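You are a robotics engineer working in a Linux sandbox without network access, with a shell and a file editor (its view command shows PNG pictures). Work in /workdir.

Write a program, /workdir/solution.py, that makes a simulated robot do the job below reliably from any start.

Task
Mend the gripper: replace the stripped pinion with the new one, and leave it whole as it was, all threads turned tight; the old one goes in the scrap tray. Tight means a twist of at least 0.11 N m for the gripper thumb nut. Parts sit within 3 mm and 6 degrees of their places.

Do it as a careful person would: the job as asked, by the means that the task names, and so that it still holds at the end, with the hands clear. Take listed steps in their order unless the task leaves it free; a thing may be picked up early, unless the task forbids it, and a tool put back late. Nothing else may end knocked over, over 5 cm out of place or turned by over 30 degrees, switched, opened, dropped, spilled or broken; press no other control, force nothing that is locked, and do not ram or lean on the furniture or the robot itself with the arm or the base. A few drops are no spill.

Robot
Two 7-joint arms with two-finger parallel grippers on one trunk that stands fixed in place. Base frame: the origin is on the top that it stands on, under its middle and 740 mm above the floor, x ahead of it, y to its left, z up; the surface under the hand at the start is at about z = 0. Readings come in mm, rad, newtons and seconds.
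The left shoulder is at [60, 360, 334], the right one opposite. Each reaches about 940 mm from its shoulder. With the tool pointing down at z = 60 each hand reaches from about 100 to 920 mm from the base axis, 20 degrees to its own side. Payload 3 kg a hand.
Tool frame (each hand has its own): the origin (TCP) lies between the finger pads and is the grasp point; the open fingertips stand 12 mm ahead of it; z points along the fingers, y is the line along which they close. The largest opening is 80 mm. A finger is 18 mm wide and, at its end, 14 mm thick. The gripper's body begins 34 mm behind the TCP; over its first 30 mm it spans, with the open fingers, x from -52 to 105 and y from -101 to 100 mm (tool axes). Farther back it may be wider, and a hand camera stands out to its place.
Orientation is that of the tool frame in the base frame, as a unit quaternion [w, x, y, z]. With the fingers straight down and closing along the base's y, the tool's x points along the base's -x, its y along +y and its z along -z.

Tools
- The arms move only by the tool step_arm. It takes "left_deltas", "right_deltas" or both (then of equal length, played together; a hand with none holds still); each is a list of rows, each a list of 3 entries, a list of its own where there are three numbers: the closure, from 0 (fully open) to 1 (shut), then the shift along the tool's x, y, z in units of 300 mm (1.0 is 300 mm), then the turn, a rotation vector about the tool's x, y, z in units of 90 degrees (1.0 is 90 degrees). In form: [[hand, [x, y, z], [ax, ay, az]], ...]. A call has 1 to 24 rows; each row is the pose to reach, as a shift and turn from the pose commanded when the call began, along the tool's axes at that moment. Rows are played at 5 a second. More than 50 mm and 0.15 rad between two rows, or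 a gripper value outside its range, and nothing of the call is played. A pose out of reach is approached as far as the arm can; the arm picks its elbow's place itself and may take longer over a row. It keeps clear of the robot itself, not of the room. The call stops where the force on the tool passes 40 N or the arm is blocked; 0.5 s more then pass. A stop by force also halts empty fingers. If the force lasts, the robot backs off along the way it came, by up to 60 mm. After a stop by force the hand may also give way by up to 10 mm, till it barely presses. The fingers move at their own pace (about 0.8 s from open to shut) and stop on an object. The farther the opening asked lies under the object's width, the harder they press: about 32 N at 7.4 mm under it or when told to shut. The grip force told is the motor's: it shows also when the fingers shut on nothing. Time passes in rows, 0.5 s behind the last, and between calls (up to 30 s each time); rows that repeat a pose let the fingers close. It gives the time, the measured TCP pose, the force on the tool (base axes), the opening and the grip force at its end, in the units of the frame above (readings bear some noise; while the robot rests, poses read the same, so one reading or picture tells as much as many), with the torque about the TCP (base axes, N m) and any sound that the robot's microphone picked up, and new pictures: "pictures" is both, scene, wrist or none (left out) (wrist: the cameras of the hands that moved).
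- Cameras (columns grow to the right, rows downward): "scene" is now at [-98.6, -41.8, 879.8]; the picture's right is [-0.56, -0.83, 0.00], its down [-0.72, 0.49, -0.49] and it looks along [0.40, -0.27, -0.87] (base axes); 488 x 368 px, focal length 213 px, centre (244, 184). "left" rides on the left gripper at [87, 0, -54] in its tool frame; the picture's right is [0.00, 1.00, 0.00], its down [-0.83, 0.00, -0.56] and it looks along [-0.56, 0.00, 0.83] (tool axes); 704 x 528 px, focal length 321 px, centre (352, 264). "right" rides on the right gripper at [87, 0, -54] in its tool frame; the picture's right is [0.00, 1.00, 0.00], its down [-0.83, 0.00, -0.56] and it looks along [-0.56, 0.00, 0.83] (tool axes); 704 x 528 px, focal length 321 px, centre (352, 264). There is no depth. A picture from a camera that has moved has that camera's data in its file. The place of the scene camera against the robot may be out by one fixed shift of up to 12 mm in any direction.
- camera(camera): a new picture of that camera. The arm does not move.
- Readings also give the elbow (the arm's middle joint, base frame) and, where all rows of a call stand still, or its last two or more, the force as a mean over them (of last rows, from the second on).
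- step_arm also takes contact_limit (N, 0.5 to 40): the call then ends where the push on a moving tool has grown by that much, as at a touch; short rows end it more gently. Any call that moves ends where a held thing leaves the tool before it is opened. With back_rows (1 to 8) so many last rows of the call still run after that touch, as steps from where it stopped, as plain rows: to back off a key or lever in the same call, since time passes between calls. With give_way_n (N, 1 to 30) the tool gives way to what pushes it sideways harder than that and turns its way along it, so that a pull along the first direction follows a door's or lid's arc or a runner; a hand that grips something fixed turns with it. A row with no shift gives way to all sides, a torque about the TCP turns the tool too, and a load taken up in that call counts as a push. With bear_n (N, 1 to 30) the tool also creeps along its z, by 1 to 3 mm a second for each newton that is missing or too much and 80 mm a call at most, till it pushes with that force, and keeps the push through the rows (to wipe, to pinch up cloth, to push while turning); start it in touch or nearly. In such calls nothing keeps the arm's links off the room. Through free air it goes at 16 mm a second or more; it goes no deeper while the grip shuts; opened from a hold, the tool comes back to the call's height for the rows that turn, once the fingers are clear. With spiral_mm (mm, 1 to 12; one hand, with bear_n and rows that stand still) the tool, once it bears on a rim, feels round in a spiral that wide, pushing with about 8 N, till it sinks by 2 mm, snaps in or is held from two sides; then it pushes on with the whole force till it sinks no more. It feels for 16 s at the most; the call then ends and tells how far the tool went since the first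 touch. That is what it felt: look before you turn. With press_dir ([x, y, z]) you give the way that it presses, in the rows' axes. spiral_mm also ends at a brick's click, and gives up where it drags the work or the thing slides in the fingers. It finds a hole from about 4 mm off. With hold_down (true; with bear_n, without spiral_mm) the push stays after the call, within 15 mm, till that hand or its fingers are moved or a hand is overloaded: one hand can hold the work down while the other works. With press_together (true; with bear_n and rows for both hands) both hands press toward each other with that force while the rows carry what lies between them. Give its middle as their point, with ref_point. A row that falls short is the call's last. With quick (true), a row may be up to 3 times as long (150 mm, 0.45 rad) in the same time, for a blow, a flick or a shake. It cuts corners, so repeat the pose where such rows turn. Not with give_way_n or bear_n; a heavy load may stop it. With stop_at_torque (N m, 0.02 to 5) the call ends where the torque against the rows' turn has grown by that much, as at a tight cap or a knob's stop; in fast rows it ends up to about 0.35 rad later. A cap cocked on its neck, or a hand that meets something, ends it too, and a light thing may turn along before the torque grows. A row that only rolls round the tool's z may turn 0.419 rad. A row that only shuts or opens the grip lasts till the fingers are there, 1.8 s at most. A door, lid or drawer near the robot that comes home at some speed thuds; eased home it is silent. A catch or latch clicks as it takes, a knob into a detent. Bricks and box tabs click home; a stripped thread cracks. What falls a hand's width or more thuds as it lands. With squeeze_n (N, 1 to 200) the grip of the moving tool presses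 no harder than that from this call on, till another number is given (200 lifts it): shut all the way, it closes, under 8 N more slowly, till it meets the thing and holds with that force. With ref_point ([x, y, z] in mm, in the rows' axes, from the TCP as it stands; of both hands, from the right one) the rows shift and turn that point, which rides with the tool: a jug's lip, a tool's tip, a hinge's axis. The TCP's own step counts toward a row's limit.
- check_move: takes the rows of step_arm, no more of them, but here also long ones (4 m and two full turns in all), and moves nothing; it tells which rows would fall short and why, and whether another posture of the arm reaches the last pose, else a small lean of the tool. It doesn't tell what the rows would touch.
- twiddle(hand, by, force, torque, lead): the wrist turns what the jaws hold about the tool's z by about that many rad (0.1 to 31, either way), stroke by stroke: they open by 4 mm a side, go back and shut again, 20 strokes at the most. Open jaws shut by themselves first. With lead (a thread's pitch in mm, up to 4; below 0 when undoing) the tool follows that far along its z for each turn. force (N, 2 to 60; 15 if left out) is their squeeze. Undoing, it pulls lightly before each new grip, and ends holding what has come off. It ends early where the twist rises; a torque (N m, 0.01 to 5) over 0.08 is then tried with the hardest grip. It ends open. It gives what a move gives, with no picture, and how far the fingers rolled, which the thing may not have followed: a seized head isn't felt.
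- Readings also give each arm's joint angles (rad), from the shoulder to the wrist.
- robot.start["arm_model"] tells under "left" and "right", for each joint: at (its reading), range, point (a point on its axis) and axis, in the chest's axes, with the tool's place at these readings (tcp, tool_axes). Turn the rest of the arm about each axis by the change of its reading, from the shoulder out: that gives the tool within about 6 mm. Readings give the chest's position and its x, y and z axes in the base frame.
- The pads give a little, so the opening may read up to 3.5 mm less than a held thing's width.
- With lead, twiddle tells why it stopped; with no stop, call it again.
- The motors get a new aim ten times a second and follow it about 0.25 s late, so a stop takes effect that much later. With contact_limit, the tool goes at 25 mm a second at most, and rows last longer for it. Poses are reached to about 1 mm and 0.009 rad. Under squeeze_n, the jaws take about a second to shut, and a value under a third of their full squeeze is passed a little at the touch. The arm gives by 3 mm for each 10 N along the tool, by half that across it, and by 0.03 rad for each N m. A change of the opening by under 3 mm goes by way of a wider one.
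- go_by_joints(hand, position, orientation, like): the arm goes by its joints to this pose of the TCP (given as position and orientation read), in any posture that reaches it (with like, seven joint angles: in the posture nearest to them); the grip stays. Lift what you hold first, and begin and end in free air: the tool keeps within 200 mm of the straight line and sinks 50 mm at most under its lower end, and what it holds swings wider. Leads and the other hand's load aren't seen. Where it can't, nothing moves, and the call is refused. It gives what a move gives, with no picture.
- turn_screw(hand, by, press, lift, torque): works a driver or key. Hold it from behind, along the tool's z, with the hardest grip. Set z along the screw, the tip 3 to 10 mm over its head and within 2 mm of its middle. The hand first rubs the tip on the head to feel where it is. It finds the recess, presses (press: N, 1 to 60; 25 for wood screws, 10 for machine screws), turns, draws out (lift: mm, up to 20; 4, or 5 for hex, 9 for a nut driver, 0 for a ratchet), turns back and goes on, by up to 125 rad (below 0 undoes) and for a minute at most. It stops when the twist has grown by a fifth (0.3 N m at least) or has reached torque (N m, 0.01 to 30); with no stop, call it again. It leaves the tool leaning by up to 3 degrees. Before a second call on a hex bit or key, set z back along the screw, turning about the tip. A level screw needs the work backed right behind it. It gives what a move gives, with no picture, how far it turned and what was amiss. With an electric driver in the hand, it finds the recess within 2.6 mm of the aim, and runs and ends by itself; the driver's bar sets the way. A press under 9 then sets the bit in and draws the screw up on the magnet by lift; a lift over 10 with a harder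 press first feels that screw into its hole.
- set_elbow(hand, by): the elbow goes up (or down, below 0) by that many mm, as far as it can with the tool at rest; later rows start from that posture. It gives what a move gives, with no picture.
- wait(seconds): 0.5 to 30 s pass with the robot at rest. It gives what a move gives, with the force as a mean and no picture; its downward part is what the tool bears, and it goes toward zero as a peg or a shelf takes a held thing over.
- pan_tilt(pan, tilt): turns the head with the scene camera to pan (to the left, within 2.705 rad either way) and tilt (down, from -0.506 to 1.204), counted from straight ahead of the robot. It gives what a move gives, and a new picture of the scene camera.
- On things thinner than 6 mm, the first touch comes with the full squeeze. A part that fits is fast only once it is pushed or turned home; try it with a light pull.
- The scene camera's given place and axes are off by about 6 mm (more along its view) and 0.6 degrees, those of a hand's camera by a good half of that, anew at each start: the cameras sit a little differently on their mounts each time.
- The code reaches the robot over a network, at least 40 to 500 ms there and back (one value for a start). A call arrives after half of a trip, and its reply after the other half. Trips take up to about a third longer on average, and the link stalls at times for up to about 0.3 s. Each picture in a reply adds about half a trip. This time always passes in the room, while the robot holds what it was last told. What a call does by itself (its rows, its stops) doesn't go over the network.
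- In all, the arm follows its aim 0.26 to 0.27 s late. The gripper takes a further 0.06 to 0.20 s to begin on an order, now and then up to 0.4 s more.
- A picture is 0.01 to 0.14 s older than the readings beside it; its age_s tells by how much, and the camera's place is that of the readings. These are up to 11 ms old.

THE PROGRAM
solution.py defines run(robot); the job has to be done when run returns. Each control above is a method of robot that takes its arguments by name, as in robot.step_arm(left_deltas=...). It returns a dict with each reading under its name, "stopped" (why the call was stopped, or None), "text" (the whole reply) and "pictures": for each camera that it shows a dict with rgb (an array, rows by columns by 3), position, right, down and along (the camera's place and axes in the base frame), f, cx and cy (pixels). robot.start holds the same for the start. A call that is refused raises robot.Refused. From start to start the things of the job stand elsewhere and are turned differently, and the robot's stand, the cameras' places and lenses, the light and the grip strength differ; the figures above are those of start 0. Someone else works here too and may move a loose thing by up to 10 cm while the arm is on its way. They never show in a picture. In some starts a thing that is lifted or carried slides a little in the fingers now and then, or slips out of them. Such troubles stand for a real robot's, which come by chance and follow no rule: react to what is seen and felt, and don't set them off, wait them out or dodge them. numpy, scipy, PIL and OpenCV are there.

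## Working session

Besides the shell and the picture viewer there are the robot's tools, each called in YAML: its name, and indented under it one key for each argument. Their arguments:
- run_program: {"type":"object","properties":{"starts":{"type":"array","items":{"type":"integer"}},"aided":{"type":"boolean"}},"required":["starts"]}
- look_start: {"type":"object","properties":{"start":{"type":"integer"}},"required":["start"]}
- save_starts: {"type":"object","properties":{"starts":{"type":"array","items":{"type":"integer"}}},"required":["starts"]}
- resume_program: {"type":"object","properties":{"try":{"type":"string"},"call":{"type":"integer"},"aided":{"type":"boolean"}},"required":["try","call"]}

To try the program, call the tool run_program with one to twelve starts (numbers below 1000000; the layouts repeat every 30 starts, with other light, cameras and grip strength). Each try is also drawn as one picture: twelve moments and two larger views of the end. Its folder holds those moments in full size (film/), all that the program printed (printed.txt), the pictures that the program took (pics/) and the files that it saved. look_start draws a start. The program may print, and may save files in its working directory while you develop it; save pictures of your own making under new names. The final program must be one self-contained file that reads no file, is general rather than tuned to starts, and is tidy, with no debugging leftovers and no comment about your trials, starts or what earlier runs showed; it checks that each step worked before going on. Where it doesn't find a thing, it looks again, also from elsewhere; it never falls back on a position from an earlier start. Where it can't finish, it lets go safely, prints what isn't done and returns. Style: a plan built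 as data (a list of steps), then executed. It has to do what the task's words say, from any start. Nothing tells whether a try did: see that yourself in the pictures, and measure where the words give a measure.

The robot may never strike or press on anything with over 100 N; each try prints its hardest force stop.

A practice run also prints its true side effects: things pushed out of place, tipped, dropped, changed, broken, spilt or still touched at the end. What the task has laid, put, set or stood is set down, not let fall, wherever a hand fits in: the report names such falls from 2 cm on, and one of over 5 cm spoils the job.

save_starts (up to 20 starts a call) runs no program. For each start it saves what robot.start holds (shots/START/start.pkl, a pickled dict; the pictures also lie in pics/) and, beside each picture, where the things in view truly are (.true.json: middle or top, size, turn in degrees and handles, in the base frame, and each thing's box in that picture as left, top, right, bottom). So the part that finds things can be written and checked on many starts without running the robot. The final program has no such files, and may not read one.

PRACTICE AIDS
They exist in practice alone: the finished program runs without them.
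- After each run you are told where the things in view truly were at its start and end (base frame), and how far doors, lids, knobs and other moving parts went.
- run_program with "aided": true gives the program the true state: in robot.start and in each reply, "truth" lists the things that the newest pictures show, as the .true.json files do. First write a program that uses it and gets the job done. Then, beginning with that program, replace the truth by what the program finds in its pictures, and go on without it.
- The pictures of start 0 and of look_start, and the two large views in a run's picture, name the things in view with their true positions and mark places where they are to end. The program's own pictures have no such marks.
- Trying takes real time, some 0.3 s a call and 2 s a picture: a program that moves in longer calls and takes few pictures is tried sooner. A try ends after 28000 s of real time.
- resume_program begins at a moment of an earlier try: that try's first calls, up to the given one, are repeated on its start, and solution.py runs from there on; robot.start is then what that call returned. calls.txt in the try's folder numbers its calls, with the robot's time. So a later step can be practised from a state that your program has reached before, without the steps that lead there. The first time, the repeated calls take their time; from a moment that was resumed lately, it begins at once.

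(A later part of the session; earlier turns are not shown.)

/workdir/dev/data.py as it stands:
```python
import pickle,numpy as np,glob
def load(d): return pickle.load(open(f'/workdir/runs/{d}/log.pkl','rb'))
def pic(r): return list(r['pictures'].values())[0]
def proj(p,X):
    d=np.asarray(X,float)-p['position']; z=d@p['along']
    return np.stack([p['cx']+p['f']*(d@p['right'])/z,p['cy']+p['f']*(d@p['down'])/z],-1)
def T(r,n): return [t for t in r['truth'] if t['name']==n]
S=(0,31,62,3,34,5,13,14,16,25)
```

```bash
cd /workdir/dev; cat src/d_job.py
```

```text
# ---------------------------------------------------------------- The job

LEAD = 1.0                              # the studs' pitch
TIGHT_TOP, LOOSE_TOP = 71.0, 77.0       # the top of a nut that is screwed home, and of one that lies on its thread
JAW_TOP = 94.0
HOVER = 135.0                           # a tool at this height carries any part over the jaws
SNUG, TIGHT = 0.09, (0.18, 0.15, 0.13)  # N m; the later ones serve where the fingers slip before the first


@dataclass(eq=False)
class Thing:
    name: str
    shape: Shape
    pose: np.ndarray = None


@dataclass(eq=False)
class Part(Thing):
    grip: tuple = None          # where the tool takes it, in its own frame
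    width: float = 0            # between the fingers that hold it
    opening: float = 0          # of the fingers that come for it
    seat: np.ndarray = None     # its pose in the housing, as it is put in
    lead_in: float = 0          # how far above its seat it can first meet the housing
    play: tuple = None          # how far it may shift and turn in the fingers
    fitted: bool = True         # it sits in the housing
    known: bool = False         # its pose has been measured from close by
    tool: np.ndarray = None     # the tool's pose when it was last let go
    socket: np.ndarray = None   # the tool's pose when it was lifted out


def thumb_nut(name, y):
    return Part(name, NUT, None, (0, 0, 16), 23, 31, flat(0, y, 61), 6, (0.5, 0.7, 3, 0, 0, 0))


def pinion(name, shape, fitted):
    return Part(name, shape, None, (0, 0, 26.5), 15, 27, flat(0, 0, 36), 20, (0.5, 0.7, 3, 0, 0, 0.15), fitted)


def area(half_x, half_y, z, x=0.0):
    """Points that cover a level oblong."""
    xs, ys = np.meshgrid(np.linspace(-half_x, half_x, int(half_x / 4) + 2), np.linspace(-half_y, half_y, int(half_y / 4) + 2))
    return ring(np.c_[xs.ravel() + x, ys.ravel()], z)


HOUSING_TOPS = np.vstack([area(70, 31, 47), area(12, 52, LOOSE_TOP), area(6, 9, JAW_TOP, 40), area(6, 9, JAW_TOP, -40)])
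TRAY_TOPS = along_edges(sides(ring(oblong(60, 45), 24)), 6)[0]
TRAY_FLOOR = 4.0


class Job:
    """What is known of the things, and the steps of the plan. A step that raises Fault may be run again."""

    def __init__(self, robot):
        self.hands = [Hand(robot, 'left'), Hand(robot, 'right')]
        self.hand = self.worker = None
        self.housing, self.tray = Thing('gripper housing', HOUSING), Thing('scrap tray', TRAY)
        self.nuts = [thumb_nut('first thumb nut', 40), thumb_nut('second thumb nut', -40)]
        self.bridge = Part('bearing bridge', BRIDGE, None, (27, 0, 15.5), 27, 38, flat(0, 0, 47, PI / 2), 20,
                           (3, 0.7, 3, 0.01, 0.1, 0.02))
        self.old, self.new = pinion('stripped pinion', OLD_PINION, True), pinion('new pinion', NEW_PINION, False)
        self.parts = [*self.nuts, self.bridge, self.old, self.new]
        self.bench = self.home = self.jaws = None
        self.bad_spots = []

    # ---- Getting about

    def loose(self):
        return [part for part in self.parts if not part.fitted and part is not self.hand.load]

    def obstacles(self, without=()):
        tops = [(self.housing, HOUSING_TOPS), (self.tray, TRAY_TOPS)] + [(p, p.shape.points[::5]) for p in self.loose()]
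        return np.vstack([self.bench.tops] + [carry(thing.pose, top) for thing, top in tops if thing not in without])

    def way(self, goal, opening):
        """A clear path to the goal, as low as may be."""
        hand, tops = self.hand, self.obstacles()
        pace = 28 if hand.load else 40
        for height in (0, 70, HOVER, 180, 240, 320, 400):
            start, end = (raised(pose, max(0, height - pose[2, 3])) for pose in (hand.aim, goal))
            across = hand.line(start, end, pace)
            if all(hand.clearance(pose, max(opening, hand.opening), tops) >= 6 for pose in [start, *across]):
                break
        return hand.line(hand.aim, start, pace) + across + hand.line(end, goal, pace)

    def travel(self, goal, opening=None):
        self.hand.follow(self.way(goal, opening or self.hand.opening), opening)

    @staticmethod
    def hover(goal):
        """The pose from which the tool goes straight down to the goal."""
        return drawn_back(goal, HOVER - goal[2, 3] if goal[2, 3] > 55 else 50)

    def choose(self, goals, opening, without=(), like=None, margin=4):
        """The easiest of the tool poses that is clear of obstacles and within reach; None if there is none."""
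        hand, tops = self.hand, self.obstacles(without)
        like = hand.yaw(hand.aim if like is None else like)
        options = []
        for goal in goals:
            room = hand.clearance(goal, opening, tops)
            twist = abs(hand.yaw(goal) - hand.easy_yaw(goal[:3, 3]))
            stretch = hand.polar(drawn_back(goal, 170)[:3, 3])[0]
            if room >= margin and twist < 2.65 and 230 < stretch < 840:
                options.append((8 * abs(hand.yaw(goal) - like) + 10 * max(twist - 1.8, 0) + 80 * tilt(goal @ pointing((0, 0, 0), 0))
                                + 0.6 * max(290 - stretch, stretch - 785, 0) - min(room, 22), goal))
        for _, goal in sorted(options, key=lambda option: option[0])[:30]:
            if hand.reaches(self.way(self.hover(goal), opening) + [goal]):
                return goal
        return None

    def station(self, hand, pitch=0.0):
        return pointing((300, 240 * hand.outward, 400), 0, pitch)

    def use(self, hand):
        """Make this the hand that works, with the other one swung out of its way."""
        if hand is not self.hand:
            for other in self.hands:
                if other is not hand:
                    if other is self.hand:
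                        self.travel(self.station(other), Hand.OPEN)
                    bearing = other.outward * 1.75
                    other.go(pointing(other.point(580, bearing, 430), bearing))
            hand.go(self.station(hand))
            self.hand = hand
        if not hand.calibrated:
            self.calibrate()

    # ---- Finding things

    def look_at(self, point, above, turn=0.0):
        """A view of the point from about `above` mm over it, with the hand turned from its bearing."""
        hand, tops = self.hand, self.obstacles()
        opening = hand.opening if hand.load else Hand.OPEN
        distance, bearing, z = hand.polar(point)
        easy = np.clip(distance, 300, 760)
        for higher in (0, 50, 110, 190, 280):
            for yaw in bearing + turn + np.array([0, 0.35, -0.35]):
                goal = pointing(hand.point(easy, bearing, min(z + above + higher + abs(easy - distance), 400)), yaw)
                if hand.clearance(goal, opening, tops) >= 12 and hand.reaches(path := self.way(goal, opening)):
                    hand.follow(path, opening)
                    return hand.look()
        raise Fault('there is no way to look there')

    def track(self, thing, view):
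        """Measure a thing that is thought to stand near its known pose. Tells whether the view bears it out."""
        shape, pose = thing.shape, thing.pose
        matches = [fit([view], shape, pose, ON_LEVEL if shape.period else (10, 10, 0, 0, 0, 0), NEAR)]
        for _, rough in view.sightings(shape)[:2]:
            if apart(rough, pose) < (130 if thing in (self.housing, self.tray) else 25):
                turn = wrap(heading(rough) - heading(pose), shape.period) if shape.period else 0
                start = flat(*rough[:2, 3], pose[2, 3], turn) @ frame(-pose[:3, 3]) @ pose
                matches.append(fit([view], shape, start, ON_LEVEL if shape.period else (10, 10, 0, 0, 0, 0),
                                   WIDE if shape.radius > 40 else NEAR))
        match = best(matches)
        if match.good:
            thing.pose = match.pose
        return match.good

    def search(self, thing):
        """Rough poses of what could be the thing, seen from more and more places round where it last was."""
        last, tried = thing.pose, []
        for x, y, above, turn in ((0, 0, 170, 0), (0, 0, 300, 1), (0, 0, 300, -1), (-120, 0, 380, 0),
                                  (0, 260, 380, 0), (0, -260, 380, 0), (130, 0, 380, 0)):
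            try:
                view = self.look_at(np.r_[last[:2, 3] + (x, y), 0], above, turn)
            except Fault:
                continue
            for _, rough in sorted(view.sightings(thing.shape), key=lambda s: apart(s[1], last) / 600 - s[0])[:3]:
                if all(apart(rough, other) > 20 for other in tried):
                    tried.append(rough)
                    yield rough

    def find(self, thing, guesses=()):
        """Look for a thing till it is found and measured."""
        last = thing.pose
        for rough in chain(guesses, self.search(thing)):
            if isinstance(thing, Part):
                thing.pose = rough
                if self.examine(thing):
                    return
            else:
                thing.pose = flat(*rough[:3, 3], heading(last) + wrap(heading(rough) - heading(last), PI))
                if self.track(thing, self.look_at(rough[:3, 3], 170)):
                    return
            thing.pose = last
        raise Fault(f'the {thing.name} is not to be found')

    def examine(self, part):
        """Measure from three sides how a loose part lies. Tells whether it is there."""
        shape, views, rays = part.shape, [], []
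        for turn in (0, 1.1, -1.1):
            view = self.look_at(np.r_[part.pose[:2, 3], 0], 80, turn)
            near = min((pose for _, pose in view.sightings(shape)), key=lambda pose: apart(pose, part.pose), default=None)
            if near is not None and apart(near, part.pose) < 45:
                ray = view.ray(view.project(carry(near, (0, 0, shape.height / 2))))
                rays.append((np.eye(3) - np.outer(ray, ray), view.pose[:3, 3]))
                part.pose = near if not views else part.pose
            elif not views:
                return False
            views.append(view)
        if len(rays) < 2:
            return False
        middle = np.linalg.solve(sum(across for across, _ in rays), sum(across @ origin for across, origin in rays))

        def lying(lean, toward, spin):
            start = flat(*middle, toward) @ frame(turn=(0, lean, 0)) @ flat(0, 0, -0.45 * shape.height, spin)
            match = fit(views, shape, start, ANY_WAY, WIDE[1:] if shape.radius > 40 else NEAR)
            match.quality -= 0.1 * max(-2 - carry(match.pose, shape.points)[:, 2].min(), 0)
            return match

        matches = []
        for lean in (0, 0.4, PI, PI / 2):
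            if not matches or best(matches).quality < shape.fair + 0.2:
                towards = np.arange(6) * PI / 3 if 0 < lean < PI else [0]
                spins = shape.yaws if len(shape.yaws) < 3 else [heading(part.pose)]
                matches += [lying(lean, toward, spin - toward) for toward in towards for spin in spins]
        pose = best(matches).pose
        if best(matches).quality < shape.fair or any(apart(pose, other.pose) < 10 for other in self.loose() if other is not part):
            return False
        if tilt(pose) < 0.1 and abs(pose[2, 3]) < 3:
            pose = fit(views, shape, flat(*pose[:2, 3], 0, heading(pose)), ON_LEVEL).pose
        part.pose, part.known = pose, True
        return True

    def approach(self, thing, goals, opening=None, **options):
        """Hover over the best of the tool poses that `goals` gives for the thing, and look once more.

        Gives that pose, set right by what was seen, and the view; None if no pose is within reach.
        """
        for _ in range(4):
            before = thing.pose
            goal = self.choose(goals(), opening or self.hand.opening, **options)
            if goal is None:
                return None, None
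            self.travel(self.hover(goal), opening)
            view = self.hand.look()
            if not self.track(thing, view):
                self.find(thing)
            elif apart(before, thing.pose) < 10 and norm(rotvec(inv(before) @ thing.pose)) < 0.3:
                return thing.pose @ inv(before) @ goal, view
        raise Fault(f'the {thing.name} does not stay in its place')

    def approach_housing(self, goals, opening=None, **options):
        goal, view = self.approach(self.housing, goals, opening, without=[self.housing], **options)
        if goal is None:
            raise Fault('the hand cannot reach into the housing')
        return goal, view

    # ---- Handling parts

    def descend(self, goal):
        """Bring the open fingers down round a part."""
        hand = self.hand
        near = drawn_back(goal, 32 if goal[2, 3] < 55 else 104 - goal[2, 3])
        hand.go(near, pace=25)
        hand.settle(near)
        if hand.go(hand.aim @ inv(near) @ goal, pace=5, contact_limit=5):
            raise Fault('the fingers met something on their way down')
        hand.settle(goal)

    def grasp(self, part, pose, goal):
        self.descend(goal)
        self.hand.close_on(part)
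        self.lift(part, pose)

    def lift(self, part, pose):
        """Raise the part that the fingers have closed on."""
        hand = self.hand
        hand.load, hand.hold = part, inv(hand.pose) @ pose
        hand.hold[1, 3] = 0
        start = hand.aim
        if part.fitted:
            part.socket = start
            if hand.go(raised(start, part.lead_in + 4), pace=4, contact_limit=2.5):
                hand.go(start, pace=3, contact_limit=5)
                self.let_go()
                raise Fault(f'the {part.name} does not come out')
            part.fitted = False
        hand.go(self.hover(start), pace=15)

    def let_go(self):
        hand = self.hand
        part, hand.load = hand.load, None
        part.pose, part.tool = hand.pose @ hand.hold, hand.aim
        hand.follow([hand.aim] * 2, part.opening)
        hand.go(self.hover(hand.aim), pace=20)

    def check_hold(self, view):
        """See how the load sits in the fingers; it may have slid."""
        hand = self.hand
        match = fit([view], hand.load.shape, hand.pose @ hand.hold, hand.load.play, axes=hand.pose)
        if match.good:
            hand.hold = inv(hand.pose) @ match.pose
        return match.good

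    @staticmethod
    def turns(part):
        """The turns about its own axis that leave a part as it is."""
        return [flat(0, 0, 0, yaw) for yaw in np.arange(0, 6.28, part.shape.period or PI / 12)]

    def between_jaws(self, part, goals):
        """Leave out the tool poses whose fingers would meet the jaws."""
        return [goal for goal in goals if part not in (self.old, self.new)
                or abs(wrap(heading(goal) - heading(self.housing.pose), PI)) < 0.7]

    def take_out(self, part):
        def goals():
            return self.between_jaws(part, [self.housing.pose @ part.seat @ turn @ pointing(part.grip, 0)
                                            for turn in self.turns(part)])

        goal, _ = self.approach_housing(goals, part.opening)
< truncated lines 312-330 >
...al, 10), pace=5, contact_limit=4)
                   or hand.go(raised(goal, -8), pace=2.5, contact_limit=2.5))
        bottom = carry(hand.pose @ hand.hold, hand.load.shape.points)[:, 2].min()
        if not touched or bottom > floor + 8:
            hand.go(self.hover(goal), pace=15)
            raise Fault(f'the {hand.load.name} did not come to rest')
        self.let_go()

    def spots(self, part):
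        """Bare places for a part, the handiest first."""
        cells, need = self.bench.cells[::3, ::3].reshape(-1, 3), max(part.shape.radius + 12, 42)
        free = (self.bench.room[::3, ::3].ravel() >= need) & (cells[:, 0] > 140)
        taken = [(self.housing.pose, 100), (self.tray.pose, 80), *((pose, 10) for pose in self.bad_spots),
                 *((other.pose, other.shape.radius + 15) for other in self.loose())]
        for pose, radius in taken:
            free &= norm(cells[:, :2] - pose[:2, 3], axis=1) >= radius + need
        cost = norm(cells[:, :2] - self.housing.pose[:2, 3], axis=1) + 0.5 * norm(cells[:, :2] - self.hand.aim[:2, 3], axis=1)
        for hand in self.hands:
            distance = norm(cells[:, :2] - hand.shoulder, axis=1)
            cost += 4 * np.maximum(330 - distance, 0) + 4 * np.maximum(distance - 720, 0)
        for _ in range(12):
            if free.any():
                spot = cells[np.where(free, cost, np.inf).argmin()]
                free &= norm(cells - spot, axis=1) > 35
                yield flat(*spot)

    def put_down(self):
        """Stand the load on a bare place of the bench."""
        hand, part = self.hand, self.hand.load
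        self.check_hold(hand.look())
        for spot in self.spots(part):
            goals = [spot @ flat(0, 0, 0, yaw) @ inv(hand.hold) for yaw in np.arange(16) * PI / 8]
            goal = self.choose(goals, part.opening + 4, margin=15)
            if goal is not None:
                self.travel(self.hover(goal))
                self.bad_spots.append(spot)
                self.lower(goal, 0)
                self.bad_spots.pop()
                part.pose = flat(*part.pose[:2, 3], 0, heading(part.pose))
                part.known = self.track(part, hand.look())
                return
        raise Fault(f'there is no room for the {part.name}')

    def other_hand(self):
        return self.hands[self.hand is self.hands[0]]

    def fetch(self, part):
        """Get a loose part into the working hand, held square. The other hand may have to bring it."""
        for _ in range(5):
            if not self.pick_up(part):
                self.use(self.other_hand())
                continue
            square = tilt(self.hand.hold @ pointing((0, 0, 0), 0)) < 0.05 and tilt(part.pose) < 0.01
            if square and self.hand is self.worker:
                return
            self.put_down()
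            self.use(self.worker)
        raise Fault(f'the {part.name} cannot be picked up')

    def put_in(self, part):
        """Lower the held part onto its seat, feeling round for it if it does not go in at once."""
        hand = self.hand

        def upright(turn):
            seat = self.housing.pose @ part.seat @ turn
            tool = pointing((0, 0, 0), heading(seat @ inv(hand.hold)))
            return frame(seat[:3, 3] - carry(tool, hand.hold[:3, 3])) @ tool

        def short():
            return (hand.pose @ hand.hold)[2, 3] - part.seat[2, 3]

        goal, view = self.approach_housing(lambda: self.between_jaws(part, map(upright, self.turns(part))), like=part.socket)
        if not self.check_hold(view):
            raise Fault(f'the {part.name} does not sit right in the fingers')
        goal = min(map(upright, self.turns(part)), key=lambda tool: norm(rotvec(inv(goal) @ tool)))
        height = part.lead_in + 5
        for x, y in ((0, 0), (1.3, 0), (-1.3, 0), (0, 1.3), (0, -1.3), (2.6, 0), (-2.6, 0)):
            above = raised(goal @ frame((x, y, 0)), height)
            hand.go(raised(hand.aim, max(above[2, 3] - hand.aim[2, 3], 0)), pace=5)
            hand.go(above, pace=15)
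            hand.settle(above)
            hand.go(raised(hand.aim, -height - 4), pace=2.5, contact_limit=3)
            if 3.2 < short() < 12:
                hand.follow([hand.aim] * 6, bear_n=5)
            if short() <= 3.2:
                self.let_go()
                part.fitted = True
                return
            height = short() + 4
        hand.go(self.hover(goal), pace=10)
        raise Fault(f'the {part.name} does not go onto its seat')

    def check_seat(self, part, view):
        """How high the view shows the part over its seat; None if it does not show it there."""
        seat = self.housing.pose @ part.seat
        freedom = (0.3, 0.3, 6, 0, 0, 0.1 if part.shape.period else 0)
        match = best([fit([view], part.shape, raised(seat, dz), freedom) for dz in (-4, 2)])
        return match.pose[2, 3] - seat[2, 3] if match.good else None

    def look_into_housing(self):
        """A view from over the housing's middle, along the bridge if the hand can turn so."""
        def goals():
            return [self.housing.pose @ pointing((0, 0, HOVER), yaw + side) for yaw in (0, 0.4, -0.4) for side in (PI / 2, -PI / 2)]
        return self.approach_housing(goals, Hand.OPEN)[1]

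    # ---- Thumb nuts

    def at_nut(self, nut):
        """Bring the open fingers round a nut on its stud. Gives the strokes that turn it, and its top's height."""
        hand = self.hand

        def tool(yaw, top=TIGHT_TOP):
            return pointing((*(self.housing.pose @ nut.seat)[:2, 3], top + 2), yaw)

        def grid():
            return hand.easy_yaw(tool(0)[:3, 3]) + np.arange(-12, 13) * 0.2

        _, view = self.approach_housing(lambda: [tool(yaw) for yaw in grid()], nut.opening)
        height = self.check_seat(nut, view)
        if height is None or height > 3:
            nut.fitted, nut.known, nut.pose = False, False, flat(*tool(0)[:2, 3], 0)
            raise Fault(f'the {nut.name} is not on its stud')
        top = np.clip(LOOSE_TOP + height, TIGHT_TOP, LOOSE_TOP)

        yaws, tops, now = grid(), self.obstacles([self.housing]), hand.yaw(hand.aim)
        clear = [hand.clearance(tool(yaw), nut.opening, tops) >= 12 for yaw in yaws]
        within_reach = cache(lambda k: hand.reaches(hand.line(hand.aim, raised(tool(yaws[k]), 60)) + [tool(yaws[k])]))
        spans = [range(k, k + n + 1) for n in (16, 12, 9, 7, 5, 4, 3) for k in range(len(yaws) - n)]
        for span in sorted(spans, key=lambda span: (-len(span), abs(yaws[span].mean() - now))):
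            if all(clear[k] for k in span) and all(within_reach(k) for k in [span[0], span[-1], *span[2:-1:3]]):
                goal = tool(yaws[span].mean(), top)
                self.travel(self.hover(goal))
                self.descend(goal)
                return Strokes(hand, nut, yaws[span[0]], yaws[span[-1]]), top
        raise Fault(f'there is no room to turn the {nut.name}')

    def unscrew(self, nut):
        """Undo a nut and lift it off."""
        strokes, top = self.at_nut(nut)
        for turns in ((LOOSE_TOP - top) / LEAD + 0.7, 1, 1):
            strokes.wind(turns, 0.4)
            if strokes.is_free():
                self.lift(nut, self.hand.pose @ inv(pointing((0, 0, nut.grip[2] + 2), 0)))
                return
        raise Fault(f'the {nut.name} does not come off')

    def leave_nut(self):
        self.hand.go(self.hover(self.hand.aim), pace=20)

    # ---- Steps of the plan

    def survey(self):
        """Find the housing, the tray and the new pinion from above, and map the bench."""
        things = [self.housing, self.tray, self.new]
        for hand in self.hands:
            hand.go(raised(hand.aim, max(400 - hand.aim[2, 3], 0)), Hand.OPEN)
        views = []
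        for shift, yaw in ((0, 0), (-110, 0.4), (110, -0.4)):
            for hand in self.hands:
                for pitch in (0, 0.4):
                    hand.go(flat(abs(shift) / 3, shift * hand.outward, 0) @ self.station(hand, pitch) @ flat(0, 0, 0, yaw))
                    views.append(hand.look())
            for thing in things:
                centre = flat(300, 0, 0) if self.housing.pose is None else self.housing.pose
                seen = [sighting for view in views for sighting in view.sightings(thing.shape)]
                thing.pose = max(seen, key=lambda s: s[0] - apart(s[1], centre) / 2000, default=(0, None))[1]
            if all(thing.pose is not None for thing in things):
                break
        else:
            raise Fault('not in sight: ' + ', '.join(thing.name for thing in things if thing.pose is None))
        self.bench = Bench(views, self.housing.pose)

        def handiness(hand):
            housing, *others = (hand.polar(thing.pose[:3, 3])[0] for thing in things)
            return 310 < housing < 740, sum(200 < distance < 790 for distance in others), -abs(housing - 540)

        self.worker = max(self.hands, key=handiness)

    def calibrate(self):
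        """Measure the housing from several sides, and with it how the camera sits on the hand."""
        hand, housing = self.hand, self.housing
        views = [self.look_at(housing.pose[:3, 3], 210)]
        if not self.track(housing, views[0]):
            self.find(housing)
            views = []
        views += [self.look_at(housing.pose[:3, 3], above, turn) for above, turn in ((190, -1.2), (HOVER, -1.2), (HOVER, 0), (HOVER, 1.2))]
        match = fit(views, HOUSING, housing.pose, ON_LEVEL, (20, 10, 5, 3, 2, 2), calibrate=True)
        if match.quality < HOUSING.fair + 0.1:
            raise Fault('the views of the housing do not agree')
        housing.pose, hand.mount, hand.calibrated = match.pose, match.mount, True

    def note_state(self):
        """Note how the gripper stands, so that it can be left so."""
        self.use(self.worker)
        self.look_into_housing()
        self.home = self.housing.pose

    def remove(self, part):
        """Take a nut or the bridge off the housing and lay it on the bench."""
        self.use(self.worker)
        if part.fitted:
            (self.unscrew if part in self.nuts else self.take_out)(part)
            self.put_down()
        if not part.known:
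            self.find(part)
        if tilt(part.pose) > 0.01 or apart(part.pose, self.housing.pose) < 120:
            self.fetch(part)
            self.put_down()

    def in_tray(self, part):
        x, y, _ = carry(inv(self.tray.pose), part.pose[:3, 3])
        return not part.fitted and abs(x) < 50 and abs(y) < 35

    def scrap(self, part):
        """Take the part out and set it down in the tray; the other hand takes over if that is too far."""
        def goals():
            return [self.tray.pose @ flat(x, y, TRAY_FLOOR + 20 * abs(pitch), yaw) @ frame(turn=(0, pitch, 0)) @ inv(self.hand.hold)
                    for x, y in ((0, 0), (18, 0), (-18, 0)) for yaw in np.arange(12) * PI / 6 for pitch in (0, 0.25, -0.25)]

        for _ in range(3):
            if part.fitted:
                self.use(self.worker)
                self.take_out(part)
            elif not self.pick_up(part):
                self.use(self.other_hand())
                continue
            goal, _ = self.approach(self.tray, goals, without=[self.tray])
            if goal is not None:
                self.lower(goal, TRAY_FLOOR)
                return
            self.put_down()
            self.use(self.other_hand())
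        raise Fault(f'the {part.name} cannot be brought to the tray')

    def install(self, part):
        """Put a loose part on its seat in the housing."""
        self.use(self.worker)
        if not part.fitted:
            self.fetch(part)
            self.put_in(part)

    def run_down(self, nut):
        """Screw a nut on till it is snug."""
        self.install(nut)
        strokes, top = self.at_nut(nut)
        snug = (strokes.wind(-max((top - TIGHT_TOP) / LEAD - 1.2, 0), 0.4, stop_at_torque=0.15)
                or strokes.wind(-3, 0.12, stop_at_torque=SNUG))
        self.leave_nut()
        if not snug:
            raise Fault(f'the {nut.name} does not draw up')

    def tighten(self, nut):
        """Give a snug nut its twist, in strokes so short that the housing cannot be spun round."""
        strokes, top = self.at_nut(nut)
        tight = top < TIGHT_TOP + 1.5 and any(strokes.stroke(-0.4, 0.08, stop_at_torque=twist) for twist in TIGHT)
        self.leave_nut()
        if not tight:
            raise Fault(f'the {nut.name} does not come tight')

    def inspect(self):
        view = self.look_into_housing()
        for nut in self.nuts:
            height = self.check_seat(nut, view)
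            if height is None or LOOSE_TOP + height > TIGHT_TOP + 1.5:
                raise Fault(f'the {nut.name} is not screwed home')

    def withdraw(self):
        self.travel(self.station(self.hand), Hand.OPEN)

    def recover(self):
        """After a fault: empty the hand without dropping anything, and bring it into free air."""
        hand = self.hand
        if hand is None:
            return
        if not hand.load:
            hand.go(opening=max(hand.opening, min(hand.width + 8, Hand.OPEN)))
        if hand.aim[2, 3] < HOVER - 1:
            hand.go(raised(hand.aim, HOVER - hand.aim[2, 3]), pace=15)
        if hand.load:
            self.put_down()


ATTEMPTS = 5


def make_plan(job):
    first, second = job.nuts
    return [('find the things on the bench', job.survey),
            ('note how the gripper stands', job.note_state),
            ('take off the first thumb nut', job.remove, first),
            ('take off the second thumb nut', job.remove, second),
            ('take off the bearing bridge', job.remove, job.bridge),
            ('put the stripped pinion in the scrap tray', job.scrap, job.old),
            ('put in the new pinion', job.install, job.new),
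            ('put on the bearing bridge', job.install, job.bridge),
            ('screw on the first thumb nut', job.run_down, first),
            ('screw on the second thumb nut', job.run_down, second),
            ('tighten the first thumb nut', job.tighten, first),
            ('tighten the second thumb nut', job.tighten, second),
            ('check the mended gripper', job.inspect),
            ('take the hands away', job.withdraw)]


def attempt(robot, title, action, *arguments):
    """Tells whether the action went through."""
    try:
        action(*arguments)
    except (Fault, robot.Refused) as fault:
        print(f'Could not {title}: {fault}')
        return False
    return True


def run(robot):
    job = Job(robot)
    plan = make_plan(job)
    for number, step in enumerate(plan):
        for _ in range(ATTEMPTS):
            if attempt(robot, *step):
                break
            any(attempt(robot, 'free the hand', job.recover) for _ in range(3))
        else:
            print('Not done:', '; '.join(title for title, *_ in plan[number:]))
            return
    print('The gripper is mended, and the stripped pinion is in the scrap tray.')
```

```bash
cd /workdir/dev; cat dbg.py tools.py b.sh; ls /workdir /workdir/runs | tail -80
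```

```text
# ======== development tracing
import pickle, traceback, functools
np.set_printoptions(precision=1, suppress=True, linewidth=220)
_out = None; _depth = 0; _now = dict(t=0, truth=[], q=0, n=0, calls=0); _looks = []; _job = None
def P(*a):
    global _out
    _out = _out or open('out.txt', 'w')
    print('%6.1f c%-4d' % (_now['t'], _now['calls']), ' ' * _depth, *a, file=_out, flush=True)
_NAMES = {'gripper housing': 'gripper housing', 'scrap tray': 'scrap tray', 'first thumb nut': 'gripper thumb nut', 'second thumb nut': 'gripper thumb nut',
          'bearing bridge': 'bearing bridge', 'stripped pinion': 'stripped pinion', 'new pinion': 'pinion'}
def _ps(p): return '(%.1f %.1f %.1f y%.1f t%.0f)' % (*p[:3, 3], np.degrees(heading(p)), np.degrees(min(tilt(p), PI - tilt(p)) if p[2, 2] < -.5 else tilt(p)))
def _err(thing, pose=None):
    pose = thing.pose if pose is None else pose
    c = carry(pose, (0, 0, 33 if thing.shape is HOUSING else thing.shape.height / 2))
    ts = [t for t in _now['truth'] if t['name'] == _NAMES[thing.name]]
    if not ts: return 'notruth'
    t = min(ts, key=lambda t: norm(c - t['centre']))
    dy = np.degrees(wrap(heading(pose) - np.radians(t['yaw'] + (90 if thing.shape is BRIDGE else 0)), thing.shape.period)) if thing.shape.period else 0
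    return 'err%s y%.0f T%d' % (c - t['centre'], dy, t['tilt'])
def _s(a):
    if isinstance(a, Thing): return a.name
    if isinstance(a, Hand): return a.side
    if isinstance(a, np.ndarray): return _ps(a) if a.shape == (4, 4) else str(a)
    if isinstance(a, (float, np.floating)): return '%.2f' % a
    if isinstance(a, (int, str, bool, np.bool_, type(None))): return str(a)
    if isinstance(a, tuple): return ','.join(map(_s, a))
    return '.'
def _trace(cls, name, before=True, after=None):
    f = getattr(cls, name)
    @functools.wraps(f)
    def g(self, *a, **k):
        global _depth
        head = name + ' ' + ' '.join(map(_s, a))
        if before: P(head)
        _depth += 1
        try: r = f(self, *a, **k)
        finally: _depth -= 1
        if after: P(('' if before else head) + ' ->', _s(r), after(self, *a))
        return r
    setattr(cls, name, g)
_fit = fit
def fit(*a, **k):
    m = _fit(*a, **k); _now['q'] = m.quality; return m
_best = best
def best(ms):
    m = _best(ms); _now['q'] = m.quality; return m
_look = Hand.look
def _look2(self):
    v = _look(self); _now['truth'] = self.reply.get('truth', []); _now['n'] += 1
    p = self.reply['pictures'][self.side]
    _looks.append(dict(n=_now['n'], t=_now['t'], side=self.side, pose=self.pose, width=self.width, mount=self.mount, truth=_now['truth'], load=self.load and self.load.name, hold=self.hold,
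                       housing=_job.housing.pose, parts={q.name: q.pose for q in _job.parts}, pic={**p, 'rgb': cv2.imencode('.png', p['rgb'])[1]}))
    with open('looks.pkl', 'ab') as f: pickle.dump(_looks[-1], f)
    return v
Hand.look = _look2
_q = lambda: 'q%.2f #%d' % (_now['q'], _now['n'])
def _jaws(s):
    return 'jaws' + str([round(float((inv(s.housing.pose) @ np.r_[t['centre'], 1])[0]), 1) for t in _now['truth'] if 'jaw' in t['name']])
for _n in ('remove', 'scrap', 'install', 'run_down', 'tighten', 'inspect', 'withdraw', 'recover', 'find', 'fetch', 'put_down', 'put_in', 'take_out', 'pick_up', 'unscrew', 'note_state'):
    if hasattr(Job, _n): _trace(Job, _n)
_trace(Job, 'survey', after=lambda s: ' '.join(t.name[-6:] + _ps(t.pose) for t in (s.housing, s.tray, s.new)) + ' worker ' + s.worker.side)
_trace(Job, 'calibrate', after=lambda s: '%s %s %s %s %s' % (s.hand.side, _q(), s.hand.mount[:3, 3], np.degrees(rotvec(s.hand.mount)), _err(s.housing)))
_trace(Job, 'track', False, lambda s, t, v: '%s %s %s %s' % (_q(), _ps(t.pose), _err(t), _jaws(s) if t is s.housing else ''))
_trace(Job, 'examine', False, lambda s, t: '%s %s %s' % (_q(), _ps(t.pose), _err(t)))
_trace(Job, 'check_hold', False, lambda s, v: '%s hold%s %s' % (_q(), s.hand.hold[:3, 3], _err(s.hand.load, s.hand.pose @ s.hand.hold)))
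_trace(Job, 'check_seat', False, lambda s, p, v: '%s %s' % (_q(), _err(p, s.housing.pose @ p.seat)))
_trace(Job, 'lift', False, lambda s, p, pose: 'w%.1f f%.0f hold%s tool%s' % (s.hand.width, s.hand.reply[s.hand.side + '_grip_force'], s.hand.hold[:3, 3], _ps(s.hand.aim)))
_trace(Job, 'let_go', False, lambda s: '')
_trace(Job, 'at_nut', False, lambda s, n: '')
_trace(Strokes, 'is_free', False, lambda s: '')
_lf = Hand.lift_force
def _lf2(self):
    f = _lf(self); P('Fz', f, 'z', self.pose[2, 3]); return f
Hand.lift_force = _lf2
_sinit = Strokes.__init__
def _sinit2(self, hand, nut, low, high, *a):
    _sinit(self, hand, nut, low, high, *a); P('span %.1f..%.1f' % (low, high), 'z', hand.pose[2, 3])
Strokes.__init__ = _sinit2
class _Robot:
    def __init__(self, robot): self.robot = robot; self.start = robot.start; self.Refused = robot.Refused
    def check_move(self, **k):
        _now['calls'] += 1
        r = self.robot.check_move(**k)
        if 'every row is in reach' not in r['text']: P('   x', r['text'][:130].replace('\n', ' '))
        return r
    def step_arm(self, **k):
        _now['calls'] += 1
        r = self.robot.step_arm(**k); _now['t'] = r['time_s']; side = 'left' if 'left_deltas' in k else 'right'
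        o = {a: b for a, b in k.items() if 'deltas' not in a and a != 'pictures'}
        snd = [l for l in r['text'].split('\n') if 'sound' in l.lower() or 'heard' in l.lower()]
        if r['stopped'] or snd or 'bear_n' in o or o.get('stop_at_torque', 0) > .15 or 'out of reach' in r['text']:
            w, x, y, z = r[side + '_orientation']
            P('   !', o, (r['stopped'] or '')[11:62], r[side + '_position'], 'yaw %.2f' % heading(frame(turn=Rotation.from_quat([x, y, z, w]).as_rotvec())), 'F', r[side + '_wrist_force'], 'w', r[side + '_grip_width'], *snd)
        return r
def attempt(robot, title, action, *arguments):
    try:
        action(*arguments)
    except (Fault, robot.Refused) as fault:
        print(f'Could not {title}: {str(fault)[:100]}'); P('FAULT', title, fault); return False
    except Exception:
        P(traceback.format_exc()); raise
    return True
_jinit = Job.__init__
def _jinit2(self, robot):
    global _job
    _jinit(self, robot); _job = self
Job.__init__ = _jinit2
_run = run
def run(robot):
    _run(_Robot(robot)); P('END', 'drift', _ps(inv(_job.home) @ _job.housing.pose) if _job.home is not None else '')
import pickle,glob,json,time,numpy as np
np.set_printoptions(precision=2,suppress=True,linewidth=200)
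for f in sorted(glob.glob('/workdir/dev/src/*.py')): exec(compile(open(f).read(),f,'exec'))
from data import load,pic,T,S
CAM=frame((87,0,-54)); CAM[:3,:3]=np.c_[[0,1,0],[-.8273,0,-.5618],[-.5618,0,.8273]]
def view_of(p,width=80,mount=np.eye(4)):
    c=np.eye(4); c[:3,:3]=np.c_[p['right'],p['down'],p['along']]; c[:3,3]=p['position']; tool=c@inv(CAM); w=width/2-2
    f=[carry(tool,s*np.array([1,k,1])) for k in (1,-1) for s in (prism(oblong(12.5,11,y=w+9.5),-9,15.5),prism(oblong(14,17,y=w+22),-40,-6,oblong(13,11,y=w+11)))]
    return View(p,mount,f)
def sheet(ims,cols,size=400,out='/tmp/m1.png',h=None):
    h=h or size
    W=np.zeros((h*((len(ims)+cols-1)//cols),size*cols,3),np.uint8)
    for k,im in enumerate(ims):
        s=min(size/im.shape[1],h/im.shape[0]); im=cv2.resize(im,None,fx=s,fy=s,interpolation=cv2.INTER_AREA if s<1 else cv2.INTER_CUBIC)[:h,:size]
        W[k//cols*h:k//cols*h+im.shape[0],k%cols*size:k%cols*size+im.shape[1]]=im
    cv2.imwrite(out,W[...,::-1])
def dots(v,shape,pose,pad=25,k=4,reach=3):
    p,n,d,_=v.outline(shape,pose,reach); at=v.project(carry(pose,p)); e=at+n*(d-(at*n).sum(1))[:,None]
    al=v.project(carry(pose,shape.points)); lo=np.maximum(al.min(0)-pad,0).astype(int); hi=(al.max(0)+pad).astype(int)
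    im=cv2.resize(np.uint8(255*(v.rgb[lo[1]:hi[1],lo[0]:hi[0]]/255.)**.6),None,fx=k,fy=k,interpolation=cv2.INTER_CUBIC)
    for a,b in zip(at,e):
        cv2.circle(im,tuple(np.int32((a-lo+.5)*k)),2,(0,255,255),-1); cv2.circle(im,tuple(np.int32((b-lo+.5)*k)),2,(255,0,255),-1)
    return im
def looks(run):
    L=[]
    with open(f'/workdir/runs/{run}/looks.pkl','rb') as f:
        while True:
            try: L.append(pickle.load(f))
            except EOFError: return L
def lview(l):
    p={**l['pic'],'rgb':cv2.imdecode(l['pic']['rgb'],1)}; y=l['width']/2
    class R: pass
    h=Hand.__new__(Hand); h.side=l['side']; h.pose=l['pose']; h.width=l['width']; h.mount=l['mount']; h.reply={'pictures':{l['side']:p}}; h.follow=lambda *a,**k:None; h.aim=None
    return Hand.look(h)
def jawx(l):
    tr=l['truth']; h=[t for t in tr if t['name']=='gripper housing']; j=[t for t in tr if 'jaw' in t['name']]
    pin=[t for t in tr if 'pinion' in t['name'] and 'board' not in t['name'] and 44<t['centre'][2]<52]
    if len(j)<2: return None
    d=np.array(j[0]['centre'][:2])-j[1]['centre'][:2]; a=np.radians(j[0]['yaw'])
    return round(float(d@[np.cos(a),np.sin(a)])/2,1), j[0]['yaw'], [int(wrap(p['yaw']-j[0]['yaw'],30)) for p in pin]
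#!/bin/bash
# b.sh: clean build; b.sh dbg.py [more]: with tracing
cd /workdir/dev; cat src/*.py "$@" > ../solution.py; cd ..; python3 -c "import solution" && wc -l solution.py
/workdir:
dev
layouts.py
pics
runs
shots
solution.py
start0

/workdir/runs:
002_start1
004_start22
005_start22
006_start22
007_start0
007_start13
007_start14
007_start16
007_start25
007_start3
007_start31
007_start34
007_start5
007_start62
008_start14
008_start16
008_start2
008_start5
009_start2
009_start32
010_start0
010_start13
010_start25
010_start4
011_start2
012_start12
012_start17
012_start18
012_start2
012_start20
012_start23
012_start24
012_start26
012_start4
012_start6
012_start8
013_start18
013_start23
013_start8
014_start0
014_start13
014_start16
014_start2
```

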